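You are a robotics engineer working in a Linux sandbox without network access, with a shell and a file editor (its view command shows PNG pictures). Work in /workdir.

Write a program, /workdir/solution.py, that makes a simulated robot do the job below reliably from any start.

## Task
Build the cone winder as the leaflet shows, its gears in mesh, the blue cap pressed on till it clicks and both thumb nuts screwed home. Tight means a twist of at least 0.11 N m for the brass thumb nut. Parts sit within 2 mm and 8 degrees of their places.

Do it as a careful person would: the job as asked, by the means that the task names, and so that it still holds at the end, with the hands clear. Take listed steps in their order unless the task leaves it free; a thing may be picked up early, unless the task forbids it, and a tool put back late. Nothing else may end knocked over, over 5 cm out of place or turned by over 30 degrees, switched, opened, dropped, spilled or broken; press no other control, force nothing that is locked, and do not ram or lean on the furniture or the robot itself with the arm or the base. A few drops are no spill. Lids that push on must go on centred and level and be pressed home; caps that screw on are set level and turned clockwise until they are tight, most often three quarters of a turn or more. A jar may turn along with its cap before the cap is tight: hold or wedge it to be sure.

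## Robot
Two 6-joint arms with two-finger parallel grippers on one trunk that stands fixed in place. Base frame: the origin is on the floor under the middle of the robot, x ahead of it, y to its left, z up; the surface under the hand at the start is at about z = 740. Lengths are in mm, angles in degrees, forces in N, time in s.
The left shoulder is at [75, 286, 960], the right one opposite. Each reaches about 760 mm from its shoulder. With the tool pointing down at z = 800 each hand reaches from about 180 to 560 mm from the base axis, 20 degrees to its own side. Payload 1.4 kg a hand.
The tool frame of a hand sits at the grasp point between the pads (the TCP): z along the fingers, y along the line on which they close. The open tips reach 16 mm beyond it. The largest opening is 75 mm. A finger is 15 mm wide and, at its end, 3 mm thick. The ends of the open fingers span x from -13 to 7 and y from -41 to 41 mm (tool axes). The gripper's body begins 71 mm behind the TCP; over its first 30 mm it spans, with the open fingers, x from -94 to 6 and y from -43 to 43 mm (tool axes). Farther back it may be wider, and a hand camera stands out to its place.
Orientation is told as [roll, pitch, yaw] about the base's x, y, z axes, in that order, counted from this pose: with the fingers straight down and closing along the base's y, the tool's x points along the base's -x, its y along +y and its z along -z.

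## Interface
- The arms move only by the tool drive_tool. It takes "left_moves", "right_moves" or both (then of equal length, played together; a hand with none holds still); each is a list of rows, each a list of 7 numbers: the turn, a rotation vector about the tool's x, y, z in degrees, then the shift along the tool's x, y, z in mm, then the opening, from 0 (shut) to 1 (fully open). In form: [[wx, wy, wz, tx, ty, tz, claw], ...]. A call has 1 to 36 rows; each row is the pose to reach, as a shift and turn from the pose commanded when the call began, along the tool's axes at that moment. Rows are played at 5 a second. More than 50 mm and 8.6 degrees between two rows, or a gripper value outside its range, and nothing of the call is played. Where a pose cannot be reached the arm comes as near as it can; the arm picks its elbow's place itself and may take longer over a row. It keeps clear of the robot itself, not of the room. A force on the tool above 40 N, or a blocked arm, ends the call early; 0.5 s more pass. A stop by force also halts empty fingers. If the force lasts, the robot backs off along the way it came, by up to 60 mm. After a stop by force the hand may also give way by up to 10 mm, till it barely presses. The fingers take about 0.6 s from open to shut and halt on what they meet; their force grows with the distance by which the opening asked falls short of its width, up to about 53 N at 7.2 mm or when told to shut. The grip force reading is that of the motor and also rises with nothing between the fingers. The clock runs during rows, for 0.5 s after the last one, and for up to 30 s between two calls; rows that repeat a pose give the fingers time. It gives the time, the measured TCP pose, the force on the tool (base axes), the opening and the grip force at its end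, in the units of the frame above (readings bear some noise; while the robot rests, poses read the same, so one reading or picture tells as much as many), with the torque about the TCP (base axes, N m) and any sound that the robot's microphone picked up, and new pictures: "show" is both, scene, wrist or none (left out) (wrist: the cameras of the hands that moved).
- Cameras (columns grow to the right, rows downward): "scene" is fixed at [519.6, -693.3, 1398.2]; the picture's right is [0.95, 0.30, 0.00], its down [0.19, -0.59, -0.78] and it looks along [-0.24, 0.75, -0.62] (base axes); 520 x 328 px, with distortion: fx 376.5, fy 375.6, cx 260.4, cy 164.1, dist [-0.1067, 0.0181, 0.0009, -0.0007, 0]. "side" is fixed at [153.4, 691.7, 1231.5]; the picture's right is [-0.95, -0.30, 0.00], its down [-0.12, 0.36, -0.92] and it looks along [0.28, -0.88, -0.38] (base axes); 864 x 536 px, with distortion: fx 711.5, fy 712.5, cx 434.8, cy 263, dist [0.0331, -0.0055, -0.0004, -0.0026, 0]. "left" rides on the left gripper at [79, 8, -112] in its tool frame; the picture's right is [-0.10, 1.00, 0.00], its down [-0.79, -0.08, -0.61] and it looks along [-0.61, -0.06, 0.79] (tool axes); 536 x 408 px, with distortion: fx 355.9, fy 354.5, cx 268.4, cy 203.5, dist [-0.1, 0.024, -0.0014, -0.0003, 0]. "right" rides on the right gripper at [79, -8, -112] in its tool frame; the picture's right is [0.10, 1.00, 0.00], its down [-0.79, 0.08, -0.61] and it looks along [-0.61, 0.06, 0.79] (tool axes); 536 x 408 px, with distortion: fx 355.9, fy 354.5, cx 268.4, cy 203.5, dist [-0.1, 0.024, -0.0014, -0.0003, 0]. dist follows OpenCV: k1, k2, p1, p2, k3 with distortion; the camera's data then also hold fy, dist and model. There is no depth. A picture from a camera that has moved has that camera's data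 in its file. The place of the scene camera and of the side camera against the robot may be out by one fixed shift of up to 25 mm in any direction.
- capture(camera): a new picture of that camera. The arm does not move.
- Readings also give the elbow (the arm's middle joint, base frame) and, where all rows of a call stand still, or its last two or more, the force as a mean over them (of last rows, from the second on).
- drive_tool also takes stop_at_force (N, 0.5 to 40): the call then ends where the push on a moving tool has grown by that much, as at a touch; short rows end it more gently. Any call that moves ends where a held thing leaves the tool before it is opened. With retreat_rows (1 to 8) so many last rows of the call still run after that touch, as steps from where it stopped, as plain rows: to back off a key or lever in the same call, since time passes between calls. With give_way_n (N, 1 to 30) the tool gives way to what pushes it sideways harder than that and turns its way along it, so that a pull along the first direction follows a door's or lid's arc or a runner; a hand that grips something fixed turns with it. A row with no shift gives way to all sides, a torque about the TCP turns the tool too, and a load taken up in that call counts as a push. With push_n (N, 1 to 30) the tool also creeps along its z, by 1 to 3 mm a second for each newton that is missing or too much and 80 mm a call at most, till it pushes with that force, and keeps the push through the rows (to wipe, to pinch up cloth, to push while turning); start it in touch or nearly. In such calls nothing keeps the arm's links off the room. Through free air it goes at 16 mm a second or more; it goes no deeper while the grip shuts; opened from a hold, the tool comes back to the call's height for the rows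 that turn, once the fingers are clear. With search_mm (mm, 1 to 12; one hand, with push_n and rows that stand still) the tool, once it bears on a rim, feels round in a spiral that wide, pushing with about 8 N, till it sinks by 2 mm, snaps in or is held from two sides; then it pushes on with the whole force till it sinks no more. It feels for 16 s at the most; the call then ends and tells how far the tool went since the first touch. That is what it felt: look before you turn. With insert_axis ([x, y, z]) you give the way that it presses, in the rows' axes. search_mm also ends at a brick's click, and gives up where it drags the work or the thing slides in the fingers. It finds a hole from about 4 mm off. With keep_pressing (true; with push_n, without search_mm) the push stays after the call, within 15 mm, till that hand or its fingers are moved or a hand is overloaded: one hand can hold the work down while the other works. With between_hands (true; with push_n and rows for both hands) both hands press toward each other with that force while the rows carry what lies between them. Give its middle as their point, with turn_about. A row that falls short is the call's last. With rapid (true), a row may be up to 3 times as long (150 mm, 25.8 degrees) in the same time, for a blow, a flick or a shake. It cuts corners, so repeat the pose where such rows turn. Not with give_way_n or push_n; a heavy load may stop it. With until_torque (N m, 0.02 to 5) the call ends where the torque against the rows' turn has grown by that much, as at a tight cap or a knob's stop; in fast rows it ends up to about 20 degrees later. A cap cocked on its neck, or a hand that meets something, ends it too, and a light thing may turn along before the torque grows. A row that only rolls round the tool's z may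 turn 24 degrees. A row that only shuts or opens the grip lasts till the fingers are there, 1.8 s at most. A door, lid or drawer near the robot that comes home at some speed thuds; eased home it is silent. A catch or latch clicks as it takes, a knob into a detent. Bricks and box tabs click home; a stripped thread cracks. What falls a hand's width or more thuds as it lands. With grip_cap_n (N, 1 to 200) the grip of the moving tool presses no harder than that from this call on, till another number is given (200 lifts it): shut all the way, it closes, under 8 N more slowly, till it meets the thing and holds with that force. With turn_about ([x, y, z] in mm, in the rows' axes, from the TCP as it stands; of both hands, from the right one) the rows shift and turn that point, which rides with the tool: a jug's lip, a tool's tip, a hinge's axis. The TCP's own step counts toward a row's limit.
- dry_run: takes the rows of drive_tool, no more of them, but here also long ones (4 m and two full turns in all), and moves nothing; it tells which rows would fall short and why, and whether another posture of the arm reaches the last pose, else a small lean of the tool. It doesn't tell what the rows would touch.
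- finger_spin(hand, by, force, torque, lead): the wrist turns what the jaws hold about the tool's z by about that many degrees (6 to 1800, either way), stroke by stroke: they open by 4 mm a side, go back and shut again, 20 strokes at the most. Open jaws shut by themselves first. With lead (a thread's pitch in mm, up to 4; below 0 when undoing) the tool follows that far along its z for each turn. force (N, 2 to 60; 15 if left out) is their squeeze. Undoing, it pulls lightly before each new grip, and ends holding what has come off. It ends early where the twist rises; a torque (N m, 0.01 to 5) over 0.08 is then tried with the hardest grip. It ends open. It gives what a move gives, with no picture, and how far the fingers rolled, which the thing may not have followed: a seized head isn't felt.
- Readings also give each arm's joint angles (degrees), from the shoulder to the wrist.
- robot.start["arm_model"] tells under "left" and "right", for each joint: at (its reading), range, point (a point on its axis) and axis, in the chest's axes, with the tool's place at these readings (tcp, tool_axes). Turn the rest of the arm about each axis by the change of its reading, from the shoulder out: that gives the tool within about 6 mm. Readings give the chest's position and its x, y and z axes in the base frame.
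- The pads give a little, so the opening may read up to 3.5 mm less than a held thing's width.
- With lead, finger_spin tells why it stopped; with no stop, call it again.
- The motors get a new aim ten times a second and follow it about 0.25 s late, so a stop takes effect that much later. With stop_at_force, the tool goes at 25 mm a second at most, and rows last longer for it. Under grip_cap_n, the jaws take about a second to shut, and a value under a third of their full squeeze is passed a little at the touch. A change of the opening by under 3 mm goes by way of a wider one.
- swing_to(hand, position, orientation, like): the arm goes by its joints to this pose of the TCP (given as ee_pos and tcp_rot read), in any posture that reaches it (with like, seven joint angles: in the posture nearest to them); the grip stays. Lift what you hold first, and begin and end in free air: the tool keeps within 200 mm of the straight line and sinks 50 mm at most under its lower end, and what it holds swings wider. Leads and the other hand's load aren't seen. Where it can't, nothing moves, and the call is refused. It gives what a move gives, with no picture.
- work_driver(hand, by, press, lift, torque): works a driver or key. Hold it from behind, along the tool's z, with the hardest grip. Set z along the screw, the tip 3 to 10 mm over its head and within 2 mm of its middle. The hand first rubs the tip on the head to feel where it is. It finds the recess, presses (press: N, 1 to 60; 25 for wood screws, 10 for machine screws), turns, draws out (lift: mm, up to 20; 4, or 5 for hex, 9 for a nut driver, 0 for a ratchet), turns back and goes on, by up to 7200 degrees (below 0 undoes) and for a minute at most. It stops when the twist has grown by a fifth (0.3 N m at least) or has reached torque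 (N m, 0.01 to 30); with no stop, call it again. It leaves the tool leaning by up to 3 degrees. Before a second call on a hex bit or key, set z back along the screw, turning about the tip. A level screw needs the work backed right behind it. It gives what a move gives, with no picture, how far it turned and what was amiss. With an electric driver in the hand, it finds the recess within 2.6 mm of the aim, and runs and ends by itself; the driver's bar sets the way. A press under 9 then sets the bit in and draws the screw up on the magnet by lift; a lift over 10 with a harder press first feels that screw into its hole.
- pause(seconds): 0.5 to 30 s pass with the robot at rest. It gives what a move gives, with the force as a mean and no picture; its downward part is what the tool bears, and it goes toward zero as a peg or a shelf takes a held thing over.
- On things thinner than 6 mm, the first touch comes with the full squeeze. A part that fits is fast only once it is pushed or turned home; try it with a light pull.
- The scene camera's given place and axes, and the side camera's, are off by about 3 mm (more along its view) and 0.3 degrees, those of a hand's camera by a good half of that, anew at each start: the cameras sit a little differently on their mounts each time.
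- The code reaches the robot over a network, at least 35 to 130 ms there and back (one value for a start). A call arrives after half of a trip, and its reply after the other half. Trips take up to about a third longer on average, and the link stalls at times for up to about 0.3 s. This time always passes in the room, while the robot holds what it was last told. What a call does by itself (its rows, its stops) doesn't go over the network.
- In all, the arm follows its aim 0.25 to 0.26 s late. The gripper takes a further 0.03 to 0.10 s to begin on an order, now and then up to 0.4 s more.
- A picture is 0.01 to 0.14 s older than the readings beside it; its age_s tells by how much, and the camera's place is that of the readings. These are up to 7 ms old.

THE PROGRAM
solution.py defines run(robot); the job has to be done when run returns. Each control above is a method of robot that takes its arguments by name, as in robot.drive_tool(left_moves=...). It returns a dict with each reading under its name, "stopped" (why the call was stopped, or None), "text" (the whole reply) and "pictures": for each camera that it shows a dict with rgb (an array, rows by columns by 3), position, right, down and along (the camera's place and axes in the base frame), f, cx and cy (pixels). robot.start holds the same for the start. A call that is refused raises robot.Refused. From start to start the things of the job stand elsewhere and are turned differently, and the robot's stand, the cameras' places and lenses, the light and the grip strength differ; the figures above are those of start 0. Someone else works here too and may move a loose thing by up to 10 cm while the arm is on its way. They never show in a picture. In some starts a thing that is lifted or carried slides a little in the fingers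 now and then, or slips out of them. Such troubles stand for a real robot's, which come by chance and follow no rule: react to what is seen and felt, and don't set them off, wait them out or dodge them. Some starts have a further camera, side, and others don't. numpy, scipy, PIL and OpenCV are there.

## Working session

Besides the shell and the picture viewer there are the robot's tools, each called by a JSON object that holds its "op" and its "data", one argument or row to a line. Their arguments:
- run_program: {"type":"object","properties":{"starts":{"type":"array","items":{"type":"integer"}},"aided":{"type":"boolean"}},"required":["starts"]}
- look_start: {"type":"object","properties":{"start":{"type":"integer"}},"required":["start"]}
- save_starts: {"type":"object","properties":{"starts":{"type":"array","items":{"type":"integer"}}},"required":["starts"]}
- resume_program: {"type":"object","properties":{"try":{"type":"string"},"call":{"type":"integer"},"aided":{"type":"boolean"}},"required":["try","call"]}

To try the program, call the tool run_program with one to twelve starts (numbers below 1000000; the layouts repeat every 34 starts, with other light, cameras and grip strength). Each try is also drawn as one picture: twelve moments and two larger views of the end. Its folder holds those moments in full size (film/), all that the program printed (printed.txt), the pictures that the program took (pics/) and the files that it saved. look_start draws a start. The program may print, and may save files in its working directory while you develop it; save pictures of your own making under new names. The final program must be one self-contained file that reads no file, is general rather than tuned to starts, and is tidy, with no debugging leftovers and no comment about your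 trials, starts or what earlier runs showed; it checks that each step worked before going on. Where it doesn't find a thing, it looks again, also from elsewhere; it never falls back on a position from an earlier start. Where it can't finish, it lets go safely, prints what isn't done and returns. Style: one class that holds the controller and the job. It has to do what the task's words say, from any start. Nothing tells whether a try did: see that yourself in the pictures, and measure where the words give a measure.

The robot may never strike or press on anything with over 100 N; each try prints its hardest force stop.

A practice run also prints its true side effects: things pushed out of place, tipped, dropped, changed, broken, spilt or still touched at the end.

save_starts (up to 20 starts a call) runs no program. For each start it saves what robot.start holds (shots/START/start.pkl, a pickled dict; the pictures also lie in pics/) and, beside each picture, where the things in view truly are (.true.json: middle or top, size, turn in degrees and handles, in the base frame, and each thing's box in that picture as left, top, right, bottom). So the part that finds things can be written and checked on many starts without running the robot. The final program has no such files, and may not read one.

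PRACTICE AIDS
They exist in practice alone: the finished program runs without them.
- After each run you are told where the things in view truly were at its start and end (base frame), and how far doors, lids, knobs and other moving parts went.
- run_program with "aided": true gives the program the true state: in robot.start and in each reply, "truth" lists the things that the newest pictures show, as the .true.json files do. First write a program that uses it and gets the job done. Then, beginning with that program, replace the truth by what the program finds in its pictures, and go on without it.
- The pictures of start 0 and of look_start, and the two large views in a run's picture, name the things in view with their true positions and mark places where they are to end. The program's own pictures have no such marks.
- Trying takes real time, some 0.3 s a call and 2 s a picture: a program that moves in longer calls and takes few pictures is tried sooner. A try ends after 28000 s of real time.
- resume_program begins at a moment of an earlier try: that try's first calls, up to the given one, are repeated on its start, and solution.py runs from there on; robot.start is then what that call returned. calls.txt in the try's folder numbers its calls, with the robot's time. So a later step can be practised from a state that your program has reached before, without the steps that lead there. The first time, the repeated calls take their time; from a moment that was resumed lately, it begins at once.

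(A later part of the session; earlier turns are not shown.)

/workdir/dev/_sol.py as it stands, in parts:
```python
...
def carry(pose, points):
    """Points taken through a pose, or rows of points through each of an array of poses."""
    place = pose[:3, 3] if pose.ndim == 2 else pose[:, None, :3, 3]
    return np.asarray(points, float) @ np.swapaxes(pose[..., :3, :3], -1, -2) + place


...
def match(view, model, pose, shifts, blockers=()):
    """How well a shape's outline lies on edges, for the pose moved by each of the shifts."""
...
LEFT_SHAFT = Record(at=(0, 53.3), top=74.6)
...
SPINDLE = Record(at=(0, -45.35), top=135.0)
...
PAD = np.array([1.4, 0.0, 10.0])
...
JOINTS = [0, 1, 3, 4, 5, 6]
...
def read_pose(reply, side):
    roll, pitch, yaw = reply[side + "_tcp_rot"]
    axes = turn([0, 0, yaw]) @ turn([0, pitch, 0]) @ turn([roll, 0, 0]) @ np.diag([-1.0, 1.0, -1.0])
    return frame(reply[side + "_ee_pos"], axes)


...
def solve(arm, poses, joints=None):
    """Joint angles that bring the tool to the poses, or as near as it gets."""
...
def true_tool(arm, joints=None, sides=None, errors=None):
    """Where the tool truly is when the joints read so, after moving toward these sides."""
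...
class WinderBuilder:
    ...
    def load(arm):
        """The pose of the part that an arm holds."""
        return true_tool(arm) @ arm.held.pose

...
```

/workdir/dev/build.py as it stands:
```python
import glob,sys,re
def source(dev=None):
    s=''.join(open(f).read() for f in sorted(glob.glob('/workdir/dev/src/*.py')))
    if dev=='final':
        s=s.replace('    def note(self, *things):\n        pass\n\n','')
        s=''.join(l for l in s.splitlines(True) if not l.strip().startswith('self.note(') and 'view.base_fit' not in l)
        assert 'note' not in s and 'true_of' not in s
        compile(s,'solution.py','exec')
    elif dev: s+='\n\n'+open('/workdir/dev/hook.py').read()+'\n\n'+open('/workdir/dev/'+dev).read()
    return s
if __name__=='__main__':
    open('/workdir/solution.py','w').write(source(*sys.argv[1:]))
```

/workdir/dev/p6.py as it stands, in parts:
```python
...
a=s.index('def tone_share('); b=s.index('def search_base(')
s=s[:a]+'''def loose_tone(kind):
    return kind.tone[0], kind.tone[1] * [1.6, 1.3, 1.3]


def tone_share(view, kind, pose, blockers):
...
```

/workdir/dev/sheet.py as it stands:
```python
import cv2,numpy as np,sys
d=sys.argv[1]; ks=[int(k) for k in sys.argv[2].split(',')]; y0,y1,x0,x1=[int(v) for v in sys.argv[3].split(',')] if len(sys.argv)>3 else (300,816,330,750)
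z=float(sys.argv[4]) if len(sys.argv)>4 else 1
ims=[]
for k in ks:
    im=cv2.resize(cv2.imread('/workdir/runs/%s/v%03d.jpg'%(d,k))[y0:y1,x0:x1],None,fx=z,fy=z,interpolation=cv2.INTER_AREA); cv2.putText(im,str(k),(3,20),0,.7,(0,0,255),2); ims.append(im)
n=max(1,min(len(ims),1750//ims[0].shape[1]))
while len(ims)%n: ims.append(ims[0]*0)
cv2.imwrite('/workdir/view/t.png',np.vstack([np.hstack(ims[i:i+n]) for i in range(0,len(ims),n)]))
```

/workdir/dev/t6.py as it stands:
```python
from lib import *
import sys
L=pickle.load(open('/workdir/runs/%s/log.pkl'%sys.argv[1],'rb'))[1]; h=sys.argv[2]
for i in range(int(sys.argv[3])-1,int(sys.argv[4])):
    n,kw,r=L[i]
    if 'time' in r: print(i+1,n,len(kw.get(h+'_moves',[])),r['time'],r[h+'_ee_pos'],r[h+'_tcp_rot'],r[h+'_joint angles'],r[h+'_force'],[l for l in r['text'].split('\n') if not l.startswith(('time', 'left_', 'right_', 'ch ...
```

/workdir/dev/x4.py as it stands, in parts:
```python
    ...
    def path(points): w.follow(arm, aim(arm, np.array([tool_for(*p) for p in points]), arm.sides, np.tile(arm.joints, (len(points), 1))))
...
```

```bash
cd /workdir/dev; grep -n "STEP nut over the cone" -A32 ../runs/033_start94/log.txt | cut -c1-185; python t6.py 033_start94 right 333 341 | cut -c1-200
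```

```text
203:[314 542/1200] STEP nut over the cone
204-[314 542/1203] plan thumb nut right 10.00 54.00 0.00 0.65
205-[316 550/1213]   look 71 r [281.7  -8.1 799.8] h54.1 t10.0 base True 0.75 53 [ 0.6  1.7  1.5  0.1 -0.2  0.1] sd [0.5 0.3 0.4]
206-[316 550/1213] located thumb nut 0.62 [-0.  -3.2 -3.2 -0.   0.   0. ] T290,-12,747 y-95 t0 f740;465,-24,810 y-68 t0 f803
207-[320 553/1219]   look 72 r [282.2  -7.1 762. ] h53.9 t10.3 base True 0.66 28 [ 0.2  0.3  0.8  0.  -0.1  0. ] sd [0.5 0.3 0.3]
208-[320 553/1219] at grip 0.67 [-1.5 -0.6  0.9 -0.2  0.1  0.1]
209-[323 556/1224]   look 73 r [282.6  -7.8 780.1] h54.0 t9.7 base True 0.75 50 [ 0.4  0.1  0.9  0.  -0.1 -0. ] sd [0.5 0.3 0.3]
210-[323 556/1224] held 25.20 0.49 38.69 [ 0.3  0.5  0.3  0.5 -0.3 -0. ] T291,-13,766 y-95 t0 f759;465,-24,810 y-68 t0 f803
211-[323 556/1225]   wider 0.50 38.24 [ 0.6  0.9 -0.2  0.7 -0.5 -0.1]
212-[325 560/1236]   look 74 r [ 460.7 -115.4  910.2] h0.2 t10.0 base True 0.74 38 [-0.9 -0.6 -0.8 -0.1  0.1  0.1] sd [0.2 0.1 0.3]
213-[325 560/1236] held 25.20 0.75 57.32 [ 0.4  0.1 -0.5  0.1  0.1 -0. ] T467,-120,898 y-149 t1 f890;465,-24,810 y-68 t0 f803
214-[328 565/1245]   hole 0 0 [ 1.3 -0.2] [ 1.5 -0.3] 5.25
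215-[329 566/1247]   lowered to 130.90 [ 1.1 -0.  -0.6 -0.  -0.4 -0.1] [-2.7, -0.7, -1.2] 25.20
216-[332 568/1252]   look 75 r [ 462.6 -116.4  921.5] h-0.2 t10.6 base True 0.70 34 [-0.  -0.4 -0.1 -0.   0.  -0. ] sd [0.2 0.2 0.3]
217-[332 568/1252] seated thumb nut 0.59 49.81 [  0.2  -0.4  -0.1  -0.    0.  -53.9] T465,-123,878 y-150 t0 f870;465,-24,810 y-68 t0 f803
218-[332 568/1253] turning right 5.00 60.00 -78.00 60.00
219-[335 574/1261]   look 76 r [ 458.1 -116.9  887.1] h60.1 t4.5 base True 0.76 94 [0.1 0.  0.1 0.1 0.  0. ] sd [0.1 0.2 0.3]
220-[335 574/1261]   nut 0.55 [ 0.3 -0.6  6.8] 6.98 T465,-123,878 y-150 t0 f870;465,-24,810 y-68 t0 f803
221-[338 581/1275]   ROBOT ['heard: thud']
222-[340 586/1281]   look 77 r [ 457.7 -120.   888.3] h59.3 t4.1 base True 0.75 95 [-0.3 -0.1 -0.1  0.   0.   0. ] sd [0.1 0.2 0.3]
223-[340 586/1281]   nut 0.14 [ 0.4 -0.1  6.3] 6.50 T456,-47,780 y-151 t124 f761;465,-24,810 y-68 t0 f803
224-[341 588/1285] TROUBLE a thumb nut is gone from its shaft
225-[345 593/1292]   look 78 r [ 426.6 -120.4  973.6] h25.2 t9.8 base True 0.77 74 [ 0.4 -1.6 -0.5 -0.2 -0.  -0.1] sd [0.1 0.3 0.4]
226-[345 593/1292] seated thumb nut 0.17 10.79 [ 0.   0.1  0.2 -0.   0.   0. ] T456,-47,780 y-151 t124 f761;465,-24,810 y-68 t0 f803
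227-[347 595/1296]   look 79 r [ 417.  -128.2  887.3] h24.5 t5.3 base True 0.75 109 [ 0.1  0.1  0.6  0.1  0.  -0. ] sd [0.1 0.1 0.2]
228-[347 595/1301] sightings [([462.0, -28.0, 768.0], 93, np.float64(0.16)), ([519.0, -18.0, 773.0], 126, np.float64(0.0)), ([455.0, -48.0, 753.0], 89, np.float64(0.07))] T456,-47,780 y
229-[349 602/1310]   look 80 r [ 322.5 -126.2  877.7] h32.0 t-0.2 base True 0.72 38 [ 0.8  0.3  0.8  0.  -0.1  0. ] sd [0.3 0.2 0.4]
230-[349 602/1314] sightings [([450.0, -87.0, 773.0], 128, np.float64(0.03)), ([445.0, -92.0, 762.0], 57, np.float64(0.0)), ([442.0, -98.0, 761.0], 42, np.float64(0.0))] T456,-47,780 y-
231-[351 608/1322]   look 81 r [ 486.9 -137.4  905.1] h19.7 t15.5 base True 0.70 31 [-1.4 -0.2 -0.3 -0.   0.2  0. ] sd [0.2 0.3 0.4]
232-[351 608/1329] sightings [([441.0, -63.0, 767.0], 90, np.float64(0.11)), ([446.0, -53.0, 744.0], 20, np.float64(0.0)), ([453.0, -64.0, 753.0], 86, np.float64(0.0))] T456,-47,780 y-1
233-[353 615/1338]   look 82 r [352.3  23.5 895.2] h35.2 t9.9 base True 0.75 63 [ 1.8 -0.5  0.8 -0.  -0.1 -0.1] sd [0.3 0.2 0.4]
234-[353 615/1343] sightings [([455.0, -48.0, 772.0], 122, np.float64(0.24)), ([457.0, -43.0, 768.0], 95, np.float64(0.2)), ([511.0, 58.0, 753.0], 89, np.float64(0.01))] T456,-47,780 y-
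235-[355 623/1353]   look 83 r [ 384.5 -279.5  880.4] h2.0 t-0.2 base True 0.69 56 [-1.  -0.8 -1.5 -0.2  0.1  0.1] sd [0.2 0.3 0.4]
333 drive_tool 10 572.5 [465.8, -113.5, 918.8] [-2.4, -6.8, 59.5] [27.1, 43.4, 0.0, 57.9, 71.7, 88.4, -32.1] [-3.5, -1.7, -1.7] []
334 drive_tool 4 573.9 [463.8, -112.7, 890.5] [-2.3, -6.7, 59.9] [27.3, 43.3, 0.0, 64.5, 65.3, 88.4, -32.4] [4.5, 2.0, 0.7] []
336 drive_tool 1 575.6 [464.6, -112.1, 890.5] [-2.6, -6.9, 60.1] [27.4, 43.1, 0.0, 64.8, 64.8, 88.5, -32.5] [3.8, 0.9, 0.2] []
337 drive_tool 19 580.0 [465.9, -114.6, 895.0] [4.4, -5.5, -78.7] [21.3, 35.7, 0.0, 76.4, 64.5, 96.1, 99.6] [4.2, 2.4, 3.3] []
338 drive_tool 1 581.4 [465.6, -114.1, 894.8] [4.4, -5.5, -78.6] [21.4, 35.7, 0.0, 76.4, 64.4, 96.1, 99.5] [-0.7, -0.2, -0.8] ['heard: thud']
339 drive_tool 19 585.8 [463.2, -115.9, 891.2] [-2.3, -6.3, 59.1] [27.0, 43.2, 0.0, 64.5, 65.7, 88.6, -31.8] [-1.0, -1.2, -1.6] []
341 drive_tool 1 588.5 [463.0, -115.1, 892.0] [-2.3, -6.4, 59.3] [27.1, 43.1, 0.0, 64.5, 65.7, 88.6, -32.0] [2.2, 1.1, -0.1] []
```

```bash
cd /workdir/dev; python sheet.py 033_start92 88,89,91,100 0,816,0,1072 0.8; grep -n "STEP nut over the cone" -A200 ../runs/033_start93/log.txt | sed -n '58,72p' | cut -c1-190; python t6.py 033_start93 right 494 502 | cut -c1-200
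```

```text
282-[501 834/1659] TROUBLE a thumb nut is gone from its shaft
283-[505 840/1668]   look 106 r [ 480.7 -103.9  995.7] h24.1 t25.0 base True 0.80 56 [ 0.  -1.2 -0.5 -0.1  0.  -0.1] sd [0.3 0.3 0.4]
284-[505 840/1668] seated thumb nut 0.29 14.06 [ 0.3 -0.7 -0.1  0.   0.  -0. ] T565,-73,870 y138 t0 f863;565,26,810 y-121 t0 f803
285-[507 842/1672]   look 107 r [485.7 -99.  898.1] h24.3 t14.8 base True 0.73 94 [ 0.7  0.8  0.6  0.1 -0.  -0. ] sd [0.2 0.2 0.3]
286-[507 842/1679] sightings [([554.0, -12.0, 768.0], 93, np.float64(0.11)), ([519.0, -31.0, 758.0], 116, np.float64(0.09)), ([638.0, 49.0, 755.0], 179, np.float64(0.02))] T565,-73,870 y138 
287-[509 850/1688]   look 108 r [422.  -84.9 880.4] h29.7 t4.9 base True 0.56 37 [-1.1  0.1 -0.7  0.   0.1  0. ] sd [0.3 0.2 0.3]
288-[509 850/1695] sightings [([558.0, -48.0, 761.0], 41, np.float64(0.01)), ([582.0, -49.0, 759.0], 124, np.float64(0.0)), ([553.0, -48.0, 762.0], 57, np.float64(0.0))] T565,-73,870 y138 t0
289-[511 858/1706]   look 109 r [ 536.5 -113.4  923.7] h20.7 t25.8 base True 0.73 56 [-0.8 -0.4 -0.6 -0.1  0.1  0. ] sd [0.2 0.3 0.3]
290-[511 858/1716] sightings [([711.0, 41.0, 749.0], 58, np.float64(0.47)), ([722.0, 30.0, 747.0], 40, np.float64(0.46)), ([712.0, 43.0, 754.0], 94, np.float64(0.4))] T565,-73,870 y138 t0 f8
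291-[513 866/1726]   look 110 r [541.3 -45.  879.8] h27.2 t39.0 base True 0.65 22 [ 0.1  0.4  0.4  0.1  0.  -0. ] sd [0.4 0.4 0.3]
292-[513 866/1728] examined 0 False T565,-73,870 y138 t0 f863;565,26,810 y-121 t0 f803
293-[515 870/1735]   look 111 r [422.6  44.5 908.2] h35.1 t20.5 base True 0.82 72 [-0.2 -1.5 -0.3 -0.1  0.1 -0.1] sd [0.3 0.2 0.4]
294-[515 870/1741] sightings [([570.0, 209.0, 759.0], 154, np.float64(0.01)), ([578.0, 212.0, 755.0], 179, np.float64(0.01)), ([571.0, 200.0, 755.0], 180, np.float64(0.01))] T565,-73,870 y13
295-[517 880/1753]   look 112 r [ 477.5 -239.2  880.1] h7.0 t5.0 base True 0.67 61 [-0.8  0.6 -0.1 -0.   0.1  0.1] sd [0.3 0.4 0.4]
296-[517 880/1759] sightings [([572.0, -209.0, 753.0], 90, np.float64(0.01)), ([547.0, -37.0, 757.0], 18, np.float64(0.17)), ([555.0, -36.0, 767.0], 91, np.float64(0.17))] T565,-73,870 y138 
494 drive_tool 17 822.3 [562.3, -72.3, 886.0] [-1.7, -45.0, 88.6] [15.9, 56.1, 0.0, 48.3, 57.0, 48.2, -64.8] [-6.8, -1.9, -2.3] []
496 drive_tool 1 823.7 [563.1, -72.4, 888.1] [-1.7, -44.9, 89.0] [15.9, 56.8, 0.0, 46.4, 58.5, 48.2, -65.3] [-9.3, -0.9, 0.3] []
497 drive_tool 17 828.0 [560.7, -62.4, 895.3] [6.5, -48.5, -28.4] [33.1, 42.8, 0.0, 73.7, 28.9, 126.9, 46.6] [1.9, 2.6, 3.5] ['stopped in row 16 (right hand): the torque grew by the amount asked; the 
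498 drive_tool 1 829.0 [560.6, -62.4, 895.1] [6.4, -48.6, -28.4] [33.1, 42.8, 0.0, 73.7, 28.9, 126.9, 46.6] [1.2, 1.3, 0.7] []
499 drive_tool 15 832.5 [561.9, -71.9, 887.8] [-2.6, -45.2, 89.8] [16.0, 55.5, 0.0, 48.9, 56.6, 48.1, -65.4] [-6.4, -1.1, -1.5] []
501 drive_tool 1 834.5 [562.7, -63.1, 896.3] [-2.9, -48.2, 91.0] [16.0, 55.9, 0.0, 47.7, 56.5, 45.0, -65.4] [6.7, 2.1, 2.4] ['stopped in row 1 (right hand): the held thing left the tool; the commanded
502 drive_tool 1 835.5 [560.6, -63.5, 897.8] [-2.5, -48.0, 90.9] [16.0, 55.7, 0.0, 47.5, 57.4, 45.1, -65.6] [-4.1, -1.0, -1.7] []
```

View /workdir/view/t.png

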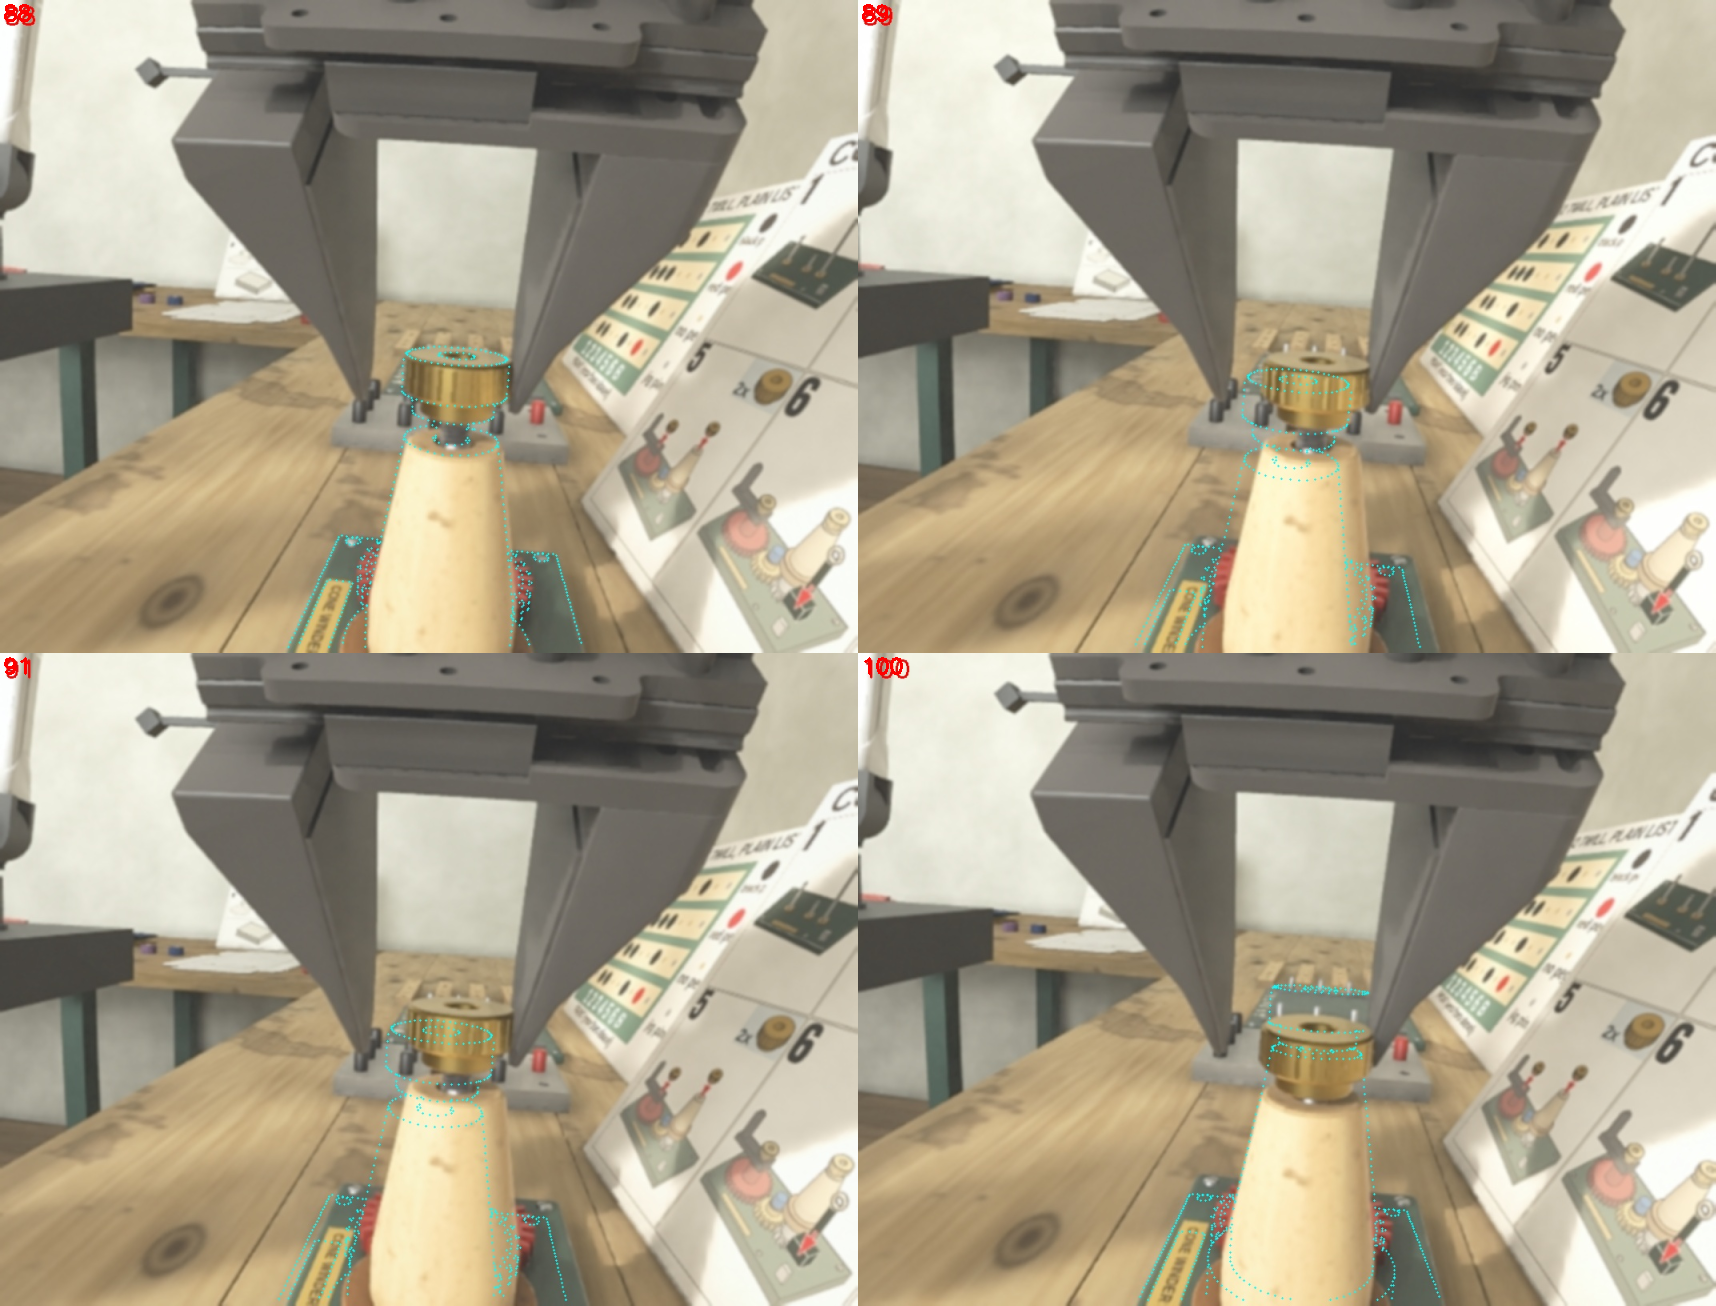

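```bash
cd /workdir/dev; export OMP_NUM_THREADS=1 OPENBLAS_NUM_THREADS=1; cat > n1.py <<'EOF'
from lib import *
import _sol,sys,glob,re,os
sys.modules['solution']=_sol
for d in sorted(glob.glob('/workdir/runs/033_*')):
    if not os.path.exists(d+'/ck_nut_over_the_crank.pkl'): continue
    st,L=pickle.load(open(d+'/log.pkl','rb')); lines=open(d+'/log.txt').read().split('\n')
    T=[(int(re.match(r'\[(\d+)',l).group(1)),l.split()[3],l.split()[4:7]) for l in lines if '] turning' in l][:2]
    for (c0,side,info),shaft in zip(T,(LEFT_SHAFT,SPINDLE)):
        ck=d+'/ck_nut_over_the_crank.pkl'
        S=pickle.load(open(ck,'rb')); arm=[a for a in S['arms'] if a.side==side][0]; out=[]; prev=None; axis=carry(S['base'],[*shaft.at,0])
        for i in range(c0,min(c0+85,len(L))):
            n,kw,r=L[i]
            if n!='drive_tool' or side+'_moves' not in kw: continue
            j=solve(arm,read_pose(r,side),np.array(r[side+'_joint angles'])[JOINTS])
            if prev is not None: arm.sides=np.clip(arm.sides+(j-prev)/.2,-1,1)
            prev=j; p=carry(true_tool(arm,j),PAD)-axis; rows=kw[side+'_moves']
            out.append(('g' if len(rows)==1 and rows[0][6]==0 else 'o' if len(rows)==1 else 'S' if rows[0][6]==0 else 'b',p,np.array(r[side+'_force']),r[side+'_finger_gap']))
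        k=[i for i,o in enumerate(out) if o[0]=='g']
        k=[i for i in k if i+3<len(out)]
        A=np.array([[out[i+m][1] for m in (-1,0,1,2)] for i in k]); A[...,2]-=A[:,:1,2]
        print(d[-3:],side[0],info,'first: before',A[0,0,:2].round(1),'end',A[0,2].round(1),'F',out[k[0]+1][2],'| later: before',A[1:,0,:2].mean(0).round(1),A[1:,0,:2].std(0).round(1),'grip',A[1:,1].mean(0).round(1),'end',A[1:,2].mean(0).round(1),'open',A[1:,3].mean(0).round(1),'gap',np.mean([out[i][3] for i in k]).round(1))
EOF
python n1.py
```

```text
100 l ['15.00', '30.00', '-108.00'] first: before [0.1 0.1] end [-1.4  0.3 -2.5] F [-7.2  4.1 -0.3] | later: before [0.1 0.2] [0.6 0.3] grip [1.2 0.1 0.7] end [-1.8 -1.1  0.4] open [-1.4 -1.3  0.2] gap 24.4
100 r ['10.00', '66.00', '-72.00'] first: before [ 0.5 -0.3] end [ 0.8  1.9 -3.7] F [0.8 1.  1. ] | later: before [ 1.6 -2.4] [1.  0.8] grip [-0.1 -1.6 -0.1] end [ 0.4  2.6 -1.2] open [-2.3  0.8 -1.8] gap 24.8
101 l ['10.00', '12.00', '-126.00'] first: before [-1.4  0.4] end [ 0.5  0.5 -3.2] F [ 0.3 -0.2  0.2] | later: before [-1. -3.] [1.  0.8] grip [-1.3 -0.8 -0.2] end [ 0.5  0.  -1.8] open [-1.8  1.9 -2.6] gap 24.8
101 r ['10.00', '66.00', '-72.00'] first: before [0.  0.7] end [ 0.7 -1.2 -1.9] F [ 2.6  1.9 -0.3] | later: before [ 1.3 -2. ] [0.9 0.6] grip [-0.6 -0.9 -0.1] end [-0.5  0.8 -1.5] open [-2.2 -0.3 -1.5] gap 24.6
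t90 l ['20.00', '30.00', '-108.00'] first: before [0.4 0.8] end [ 0.7 -3.2 -3.1] F [-1.  -0.2  1.1] | later: before [0.3 0.7] [0.5 0.4] grip [1.1 0.1 1.1] end [ 0.5 -3.3  0.6] open [-0.4 -2.2  0.4] gap 24.4
t90 r ['10.00', '66.00', '-72.00'] first: before [1.1 0.7] end [-0.4  1.3 -4.7] F [5.8 3.7 2.4] | later: before [ 1.  -2.1] [1.4 0.8] grip [ 0.  -1.8  0. ] end [-1.3  1.9 -1. ] open [-2.9  0.8 -1.2] gap 24.5
t91 r ['30.00', '102.00', '-36.00'] first: before [-1.6 -2.1] end [-0.1  1.5 -3.6] F [3.4 3.9 4. ] | later: before [-1.3  2.3] [0.8 0.5] grip [0.8 3.1 0.3] end [ 2.6 -0.7 -0.6] open [ 1.8 -1.1 -0.6] gap 24.4
t91 r ['15.00', '90.00', '-48.00'] first: before [-0.5 -1.7] end [ 1.5 -0.   0.7] F [-4.9 -0.7 -0.8] | later: before [-0.1  0.5] [1.  0.4] grip [2.  1.2 0.5] end [ 2.2 -0.6 -0.5] open [ 1.8 -0.6 -0.5] gap 24.4
t92 r ['45.00', '90.00', '-18.00'] first: before [7.8 1.9] end [-2.5 -0.1 -7. ] F [-4.1 -5.3  0.3] | later: before [ 4.7 -0.5] [1.5 1.1] grip [ 5.  -1.4 -3.5] end [-3.4  1.  -4.4] open [-3.6  0.2 -5. ] gap 25.9
t92 r ['45.00', '90.00', '-42.00'] first: before [5.  0.3] end [1.1 0.3 0.4] F [-4.7 -5.4 -1.7] | later: before [2.8 0.8] [1.8 2.9] grip [5.3 1.2 2.7] end [1.5 1.  3.5] open [1.4 0.9 6.8] gap 22.8
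t93 r ['45.00', '84.00', '-18.00'] first: before [1.7 1. ] end [ 2.1 -1.5 -1.4] F [-7.1 -5.6  0.8] | later: before [ 0.1 -0.2] [0.5 0.3] grip [ 0.4 -0.3  0.1] end [ 0.9 -0.6 -1.5] open [ 0.9 -1.  -1. ] gap 25.7
t93 r ['45.00', '90.00', '-36.00'] first: before [1.7 0.4] end [ 0.9 -1.1  3. ] F [-3.9 -5.6 -0.5] | later: before [0.3 3. ] [1.  0.5] grip [1.1 3.5 2.2] end [ 3.6 -2.5  0.5] open [ 2.1 -2.5  1. ] gap 25.5
t94 r ['15.00', '108.00', '-30.00'] first: before [ 1.8 -0.9] end [ 1.  -0.1 -5. ] F [-5.1 -3.7  0.3] | later: before [-0.4  0.7] [0.6 0.5] grip [-0.9  0.8  0.2] end [ 2.1 -0.3 -1.1] open [ 1.2 -0.8 -1. ] gap 25.2
t94 r ['5.00', '60.00', '-78.00'] first: before [-0.5 -0.9] end [1.7 2.8 4.2] F [4.2 2.4 3.3] | later: before [-0.9 -3.9] [0. 0.] grip [-1.1 -3.2  0.6] end [-1.1 -3.2  0.6] open [ 1.2 -1.2 45.2] gap 16.4
t95 l ['15.00', '30.00', '-108.00'] first: before [-0.1 -1.3] end [-2.9 -1.5 -2.5] F [-7.9  3.2  0.5] | later: before [0.4 1.1] [0.6 0.4] grip [1.1 1.  0.2] end [-3.3 -2.5 -0.1] open [-2.3 -2.4 -0.1] gap 24.7
t95 r ['15.00', '96.00', '-42.00'] first: before [-0.4 -0.5] end [ 1.5  0.1 -1.9] F [-3.6 -3.5 -0.1] | later: before [-0.2  0.3] [0.7 0.5] grip [2.1 1.  0.5] end [ 2.1 -0.3 -0.1] open [ 1.8 -0.3 -0.1] gap 25.3
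t96 l ['15.00', '30.00', '-108.00'] first: before [-0.2 -0.5] end [-1.2 -0.6 -4.2] F [-5.   0.5 -0.4] | later: before [0.2 0.9] [0.6 0.5] grip [0.7 0.5 0.3] end [-1.5 -2.2  0. ] open [-1.5 -2.4  0.2] gap 25.0
t96 r ['10.00', '96.00', '-42.00'] first: before [-0.5 -0.1] end [ 1.6 -0.1 -0.6] F [3.6 2.3 2.1] | later: before [ 0.9 -3.3] [1.1 1. ] grip [ 1.4 -2.6  0. ] end [-0.9  2.2 -0.2] open [-0.9  2.1 -0.5] gap 24.7
t98 r ['30.00', '102.00', '-36.00'] first: before [-0.1 -1.4] end [ 1.3 -0.7 -3.7] F [-6.2 -5.2  0.4] | later: before [-1.1  1.6] [0.8 0.6] grip [ 0.7  2.2 -0.1] end [ 2.4 -1.5 -1.5] open [ 2.1 -1.4 -0.8] gap 24.7
t98 r ['15.00', '90.00', '-48.00'] first: before [ 1.  -0.1] end [ 1.2 -0.3 -1.9] F [-0.7  0.6 -0.2] | later: before [-0.   0.5] [1.  0.3] grip [1.3 1.  0.2] end [ 1.7 -1.1 -1.1] open [ 1.6 -0.9 -1. ] gap 24.5
t99 l ['20.00', '30.00', '-108.00'] first: before [ 1.3 -1.5] end [ 0.5 -1.7 -4.1] F [-5.4  2.6 -0.2] | later: before [0.6 1.8] [0.5 0.7] grip [1.3 1.2 0.6] end [-0.1 -4.3 -0. ] open [-0.5 -3.  -0.1] gap 24.9
t99 r ['10.00', '66.00', '-72.00'] first: before [-0.5  0.8] end [-0.2  2.5 -5.5] F [1.4 0.8 0. ] | later: before [ 1.2 -2. ] [1.1 0.5] grip [ 0.3 -1.  -0. ] end [-0.6  2.9 -1.2] open [-2.6  1.7 -1.6] gap 24.7
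```

```bash
cd /workdir/dev; ls; wc -l src/*.py; ls /workdir; ls /workdir/tries 2>/dev/null | tail -5
```

```text
_sol.py
ba.pkl
ba.py
ba2.pkl
ba2.py
base.py
bases.pkl
brief.py
build.py
cal.py
cal0.pkl
cal2.py
cal3.py
calq.py
ck1.py
common.py
d0.txt
d1.txt
det0.pkl
det1.pkl
detect.py
dims.py
drops.pkl
drops.py
e1.py
e2.py
e3.py
e_job_v1.bak
ed.py
ev1.pkl
ev1.py
ev2.py
ev3.py
ev4.py
ev5.py
ev6.py
ev6_0.txt
final_v1.py
fing.py
holetest.py
hook.py
kin.py
lag.py
lag2.py
lag3.py
last.sh
lib.py
n1.py
p1.py
p2.py
p3.py
p4.py
p5.py
p6.py
planall.py
replay.py
sheet.py
sq.pkl
sq1.py
sq2.py
sq3.py
src
src_bak1
src_bak2
src_bak3
stiff.py
t1.py
t10.py
t11.py
t12.py
t13.py
t14.py
t2.py
t3.py
t4.py
t5.py
t6.py
t7.py
t8.py
t9.py
tones.py
vis.py
w1.py
w2.py
x1.py
x10.py
x11.py
x12.py
x13.py
x14.py
x15.py
x16.py
x17.py
x18.py
x2.py
x3.py
x4.py
x5.py
x6.py
x7.py
x8.py
x9.py
   270 src/a_geometry.py
   312 src/b_pictures.py
   210 src/c_models.py
   140 src/d_arms.py
  1021 src/e_job.py
  1953 total
dev
pics
runs
shots
solution.py
start0
view
```

```bash
cd /workdir/dev; cat src/d_arms.py
```

```text
# ---------------------------------------------------------------- the arms

JOINTS = [0, 1, 3, 4, 5, 6]
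FRICTION = np.array([0.22, 0.65, 0.55, 0.4, 0.3, 0.27])
LINK_MASSES = np.array([0, 1.2, 1.0, 0.45, 0.4, 0.7])
# The errors of an arm, as mean and spread: joint zeros, sag per N m, backlash, the tool's seat,
# the arm's own place, and a last small error that changes with the posture.
ERROR_MEAN = np.r_[np.zeros(6), 0, 0, 0, 0.6, 0.2, 0, -0.2, 0, 0, 0, -0.1, -0.05, np.zeros(15)]
LOCAL_SPREAD = np.r_[[0.5] * 3, [0.12] * 3]
ERROR_SPREAD = np.r_[[2.0] * 6, 0.01, 0.1, 0.15, 0.4, 0.4, 0.01, 0.12, 0.03, 0.05, 0.05, 0.1, 0.1,
                     [0.8] * 3, [0.2] * 3, 20, 20, 1.5, LOCAL_SPREAD]


def read_pose(reply, side):
    roll, pitch, yaw = reply[side + "_tcp_rot"]
    axes = turn([0, 0, yaw]) @ turn([0, pitch, 0]) @ turn([roll, 0, 0]) @ np.diag([-1.0, 1.0, -1.0])
    return frame(reply[side + "_ee_pos"], axes)


def camera_pose(picture):
    return frame(picture["position"], np.c_[picture["right"], picture["down"], picture["along"]])


def make_arm(start, side):
    model = start["arm_model"][side]
    points, axes = np.array(model["point"])[JOINTS], np.array(model["axis"])[JOINTS]
    axes /= np.linalg.norm(axes, axis=1)[:, None]
    twists = np.zeros((6, 4, 4))
    twists[:, :3, :3] = np.cross(np.eye(3), axes[:, None])
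    twists[:, :3, 3] = np.cross(points, axes)
    reading = read_pose(start, side)
    mount = inverse(reading) @ camera_pose(start["pictures"][side])
    return Record(side=side, outward=1 if side == "left" else -1, points=points, axes=axes, twists=twists,
                  chest=frame(start["chest position"], np.transpose(start["chest axes"])),
                  zero=np.array(model["at"])[JOINTS], limits=np.array(model["range"])[JOINTS],
                  flange=frame(model["tcp"], np.transpose(model["tool_axes"])), given_mount=mount, mount=mount,
                  joints=np.array(model["at"])[JOINTS], command=reading, sides=np.zeros(6), sag=np.zeros(6), opening=WIDEST,
                  gap=WIDEST, errors=ERROR_MEAN.copy(), spread=spread_of(*ERROR_SPREAD), last_look=np.zeros(6),
                  calibrated=False, parked=False, held=None)


def forward(arm, joints):
    """The tool's pose for joint angles (or arrays of them), with the joints' places and axes."""
    motion = np.broadcast_to(arm.chest, np.shape(joints)[:-1] + (4, 4))
    angles = np.radians(joints - arm.zero)[..., None, None]
    points, axes = [], []
    for k, twist in enumerate(arm.twists):
        points.append(motion[..., :3, :3] @ arm.points[k] + motion[..., :3, 3])
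        axes.append(motion[..., :3, :3] @ arm.axes[k])
        angle = angles[..., k, :, :]
        motion = motion @ (np.eye(4) + np.sin(angle) * twist + (1 - np.cos(angle)) * (twist @ twist))
    return motion @ arm.flange, np.stack(points, -2), np.stack(axes, -2)


def solve(arm, poses, joints=None):
    """Joint angles that bring the tool to the poses, or as near as it gets."""
    if joints is None:
        place = poses[..., :2, 3] - arm.points[0, :2]
        bearing = np.degrees(np.arctan2(place[..., 1], place[..., 0]))
        roll = wrap(bearing - np.degrees(np.arctan2(-poses[..., 0, 1], poses[..., 1, 1])))
        joints = np.stack(np.broadcast_arrays(-arm.outward * bearing, 35.0, 90.0, 35.0, 90.0, -arm.outward * roll), -1)
    for _ in range(25):
        tools, points, axes = forward(arm, joints)
        miss = offset(tools, poses) * [1, 1, 1, 4, 4, 4]
        if np.abs(miss).max() < 0.005:
            break
        slope = np.concatenate([np.radians(np.cross(axes, tools[..., None, :3, 3] - points)), 4 * axes], -1)
        step = np.linalg.solve(slope @ np.swapaxes(slope, -1, -2) + 0.01 * np.eye(6), slope @ miss[..., None])[..., 0]
        joints = joints + step * 20 / np.maximum(np.abs(step).max(-1, keepdims=True), 20)
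        joints[..., 2] = np.maximum(joints[..., 2], 18)
    return joints


def weight_torques(arm, joints):
    tools, points, axes = forward(arm, joints)
    middles = points.copy()
    middles[..., 1:3, :] = (points[..., 1:3, :] + points[..., 2:4, :]) / 2
    middles[..., 3:5, :] = points[..., 4:6, :]
    middles[..., 5, :] = (tools @ [-35, 0, -110, 1])[..., :3]
    borne = np.triu(np.ones((6, 6))) * LINK_MASSES
    levers = borne @ middles - borne.sum(1)[:, None] * points
    return (axes * np.cross(levers, [0, 0, -9.81e-3])).sum(-1)


def small_motions(steps):
    poses = np.zeros(steps.shape[:-1] + (4, 4)) + np.eye(4)
    cross = np.cross(np.eye(3), np.radians(steps[..., None, 3:]))
    poses[..., :3, :3] += cross + cross @ cross / 2
    poses[..., :3, 3] = steps[..., :3]
    return poses


def true_tool(arm, joints=None, sides=None, errors=None):
    """Where the tool truly is when the joints read so, after moving toward these sides."""
    joints = arm.joints if joints is None else joints
    sides = arm.sides if sides is None else sides
    errors = arm.errors if errors is None else errors
    bent = joints + errors[..., :6] + errors[..., 6:12] * weight_torques(arm, joints) + errors[..., 12:18] * sides
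    tools = forward(arm, bent)[0] @ small_motions(errors[..., 18:24] + errors[..., 27:33])
    tools[..., :3, 3] += errors[..., 24:27]
    return tools


def aim(arm, poses, sides=0.0, joints=None):
    """The joint readings at which the tool truly has the poses."""
    joints = solve(arm, poses, joints)
    for _ in range(2):
        joints = solve(arm, poses @ inverse(true_tool(arm, joints, sides)) @ forward(arm, joints)[0], joints)
    return joints


def strain(arm, poses):
    """A cost for each pose that grows as the arm nears full stretch, full fold or a joint's end; above 100 out of reach."""
    joints = aim(arm, poses)
    points = forward(arm, joints)[1]
    full = np.linalg.norm(np.diff(arm.points[1:4], axis=0), axis=1).sum()
    stretch = np.linalg.norm(points[..., 3, :] - points[..., 1, :], axis=-1) / full
    room = np.minimum(joints - arm.limits[:, 0], arm.limits[:, 1] - joints).min(-1)
    missed = np.abs(offset(true_tool(arm, joints, 0.0), poses)).max(-1) > 0.5
    return (np.interp(stretch, (0.9, 0.96, 0.985, 0.99), (0, 1, 5, 200)) + np.interp(room, (3, 5, 15), (200, 3, 0))
            + np.interp(joints[..., 2], (138, 144, 148), (0, 4, 200)) + 200 * missed)


def between(start, end, step_mm=45.0, step_deg=8.0):
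    """Evenly spaced poses from after start up to end."""
    step = offset(start, end)
    count = max(1, int(np.ceil(max(np.linalg.norm(step[:3]) / step_mm, np.linalg.norm(step[3:]) / step_deg))))
    return [nudge(start, step * k / count) for k in range(1, count + 1)]


def joint_path(arm, stops, fineness=1):
    """Joint readings that lead through poses, in steps of a row or a part of it."""
    joints = aim(arm, np.array(stops))
    path = [joints[0]]
    for first, last, start, end in zip(joints, joints[1:], stops, stops[1:]):
        count = int(max(np.abs(last - first).max() / 7, np.linalg.norm(offset(start, end)[:3]) / 35)) + 1
        path.extend(np.linspace(first, last, fineness * count + 1)[1:])
```

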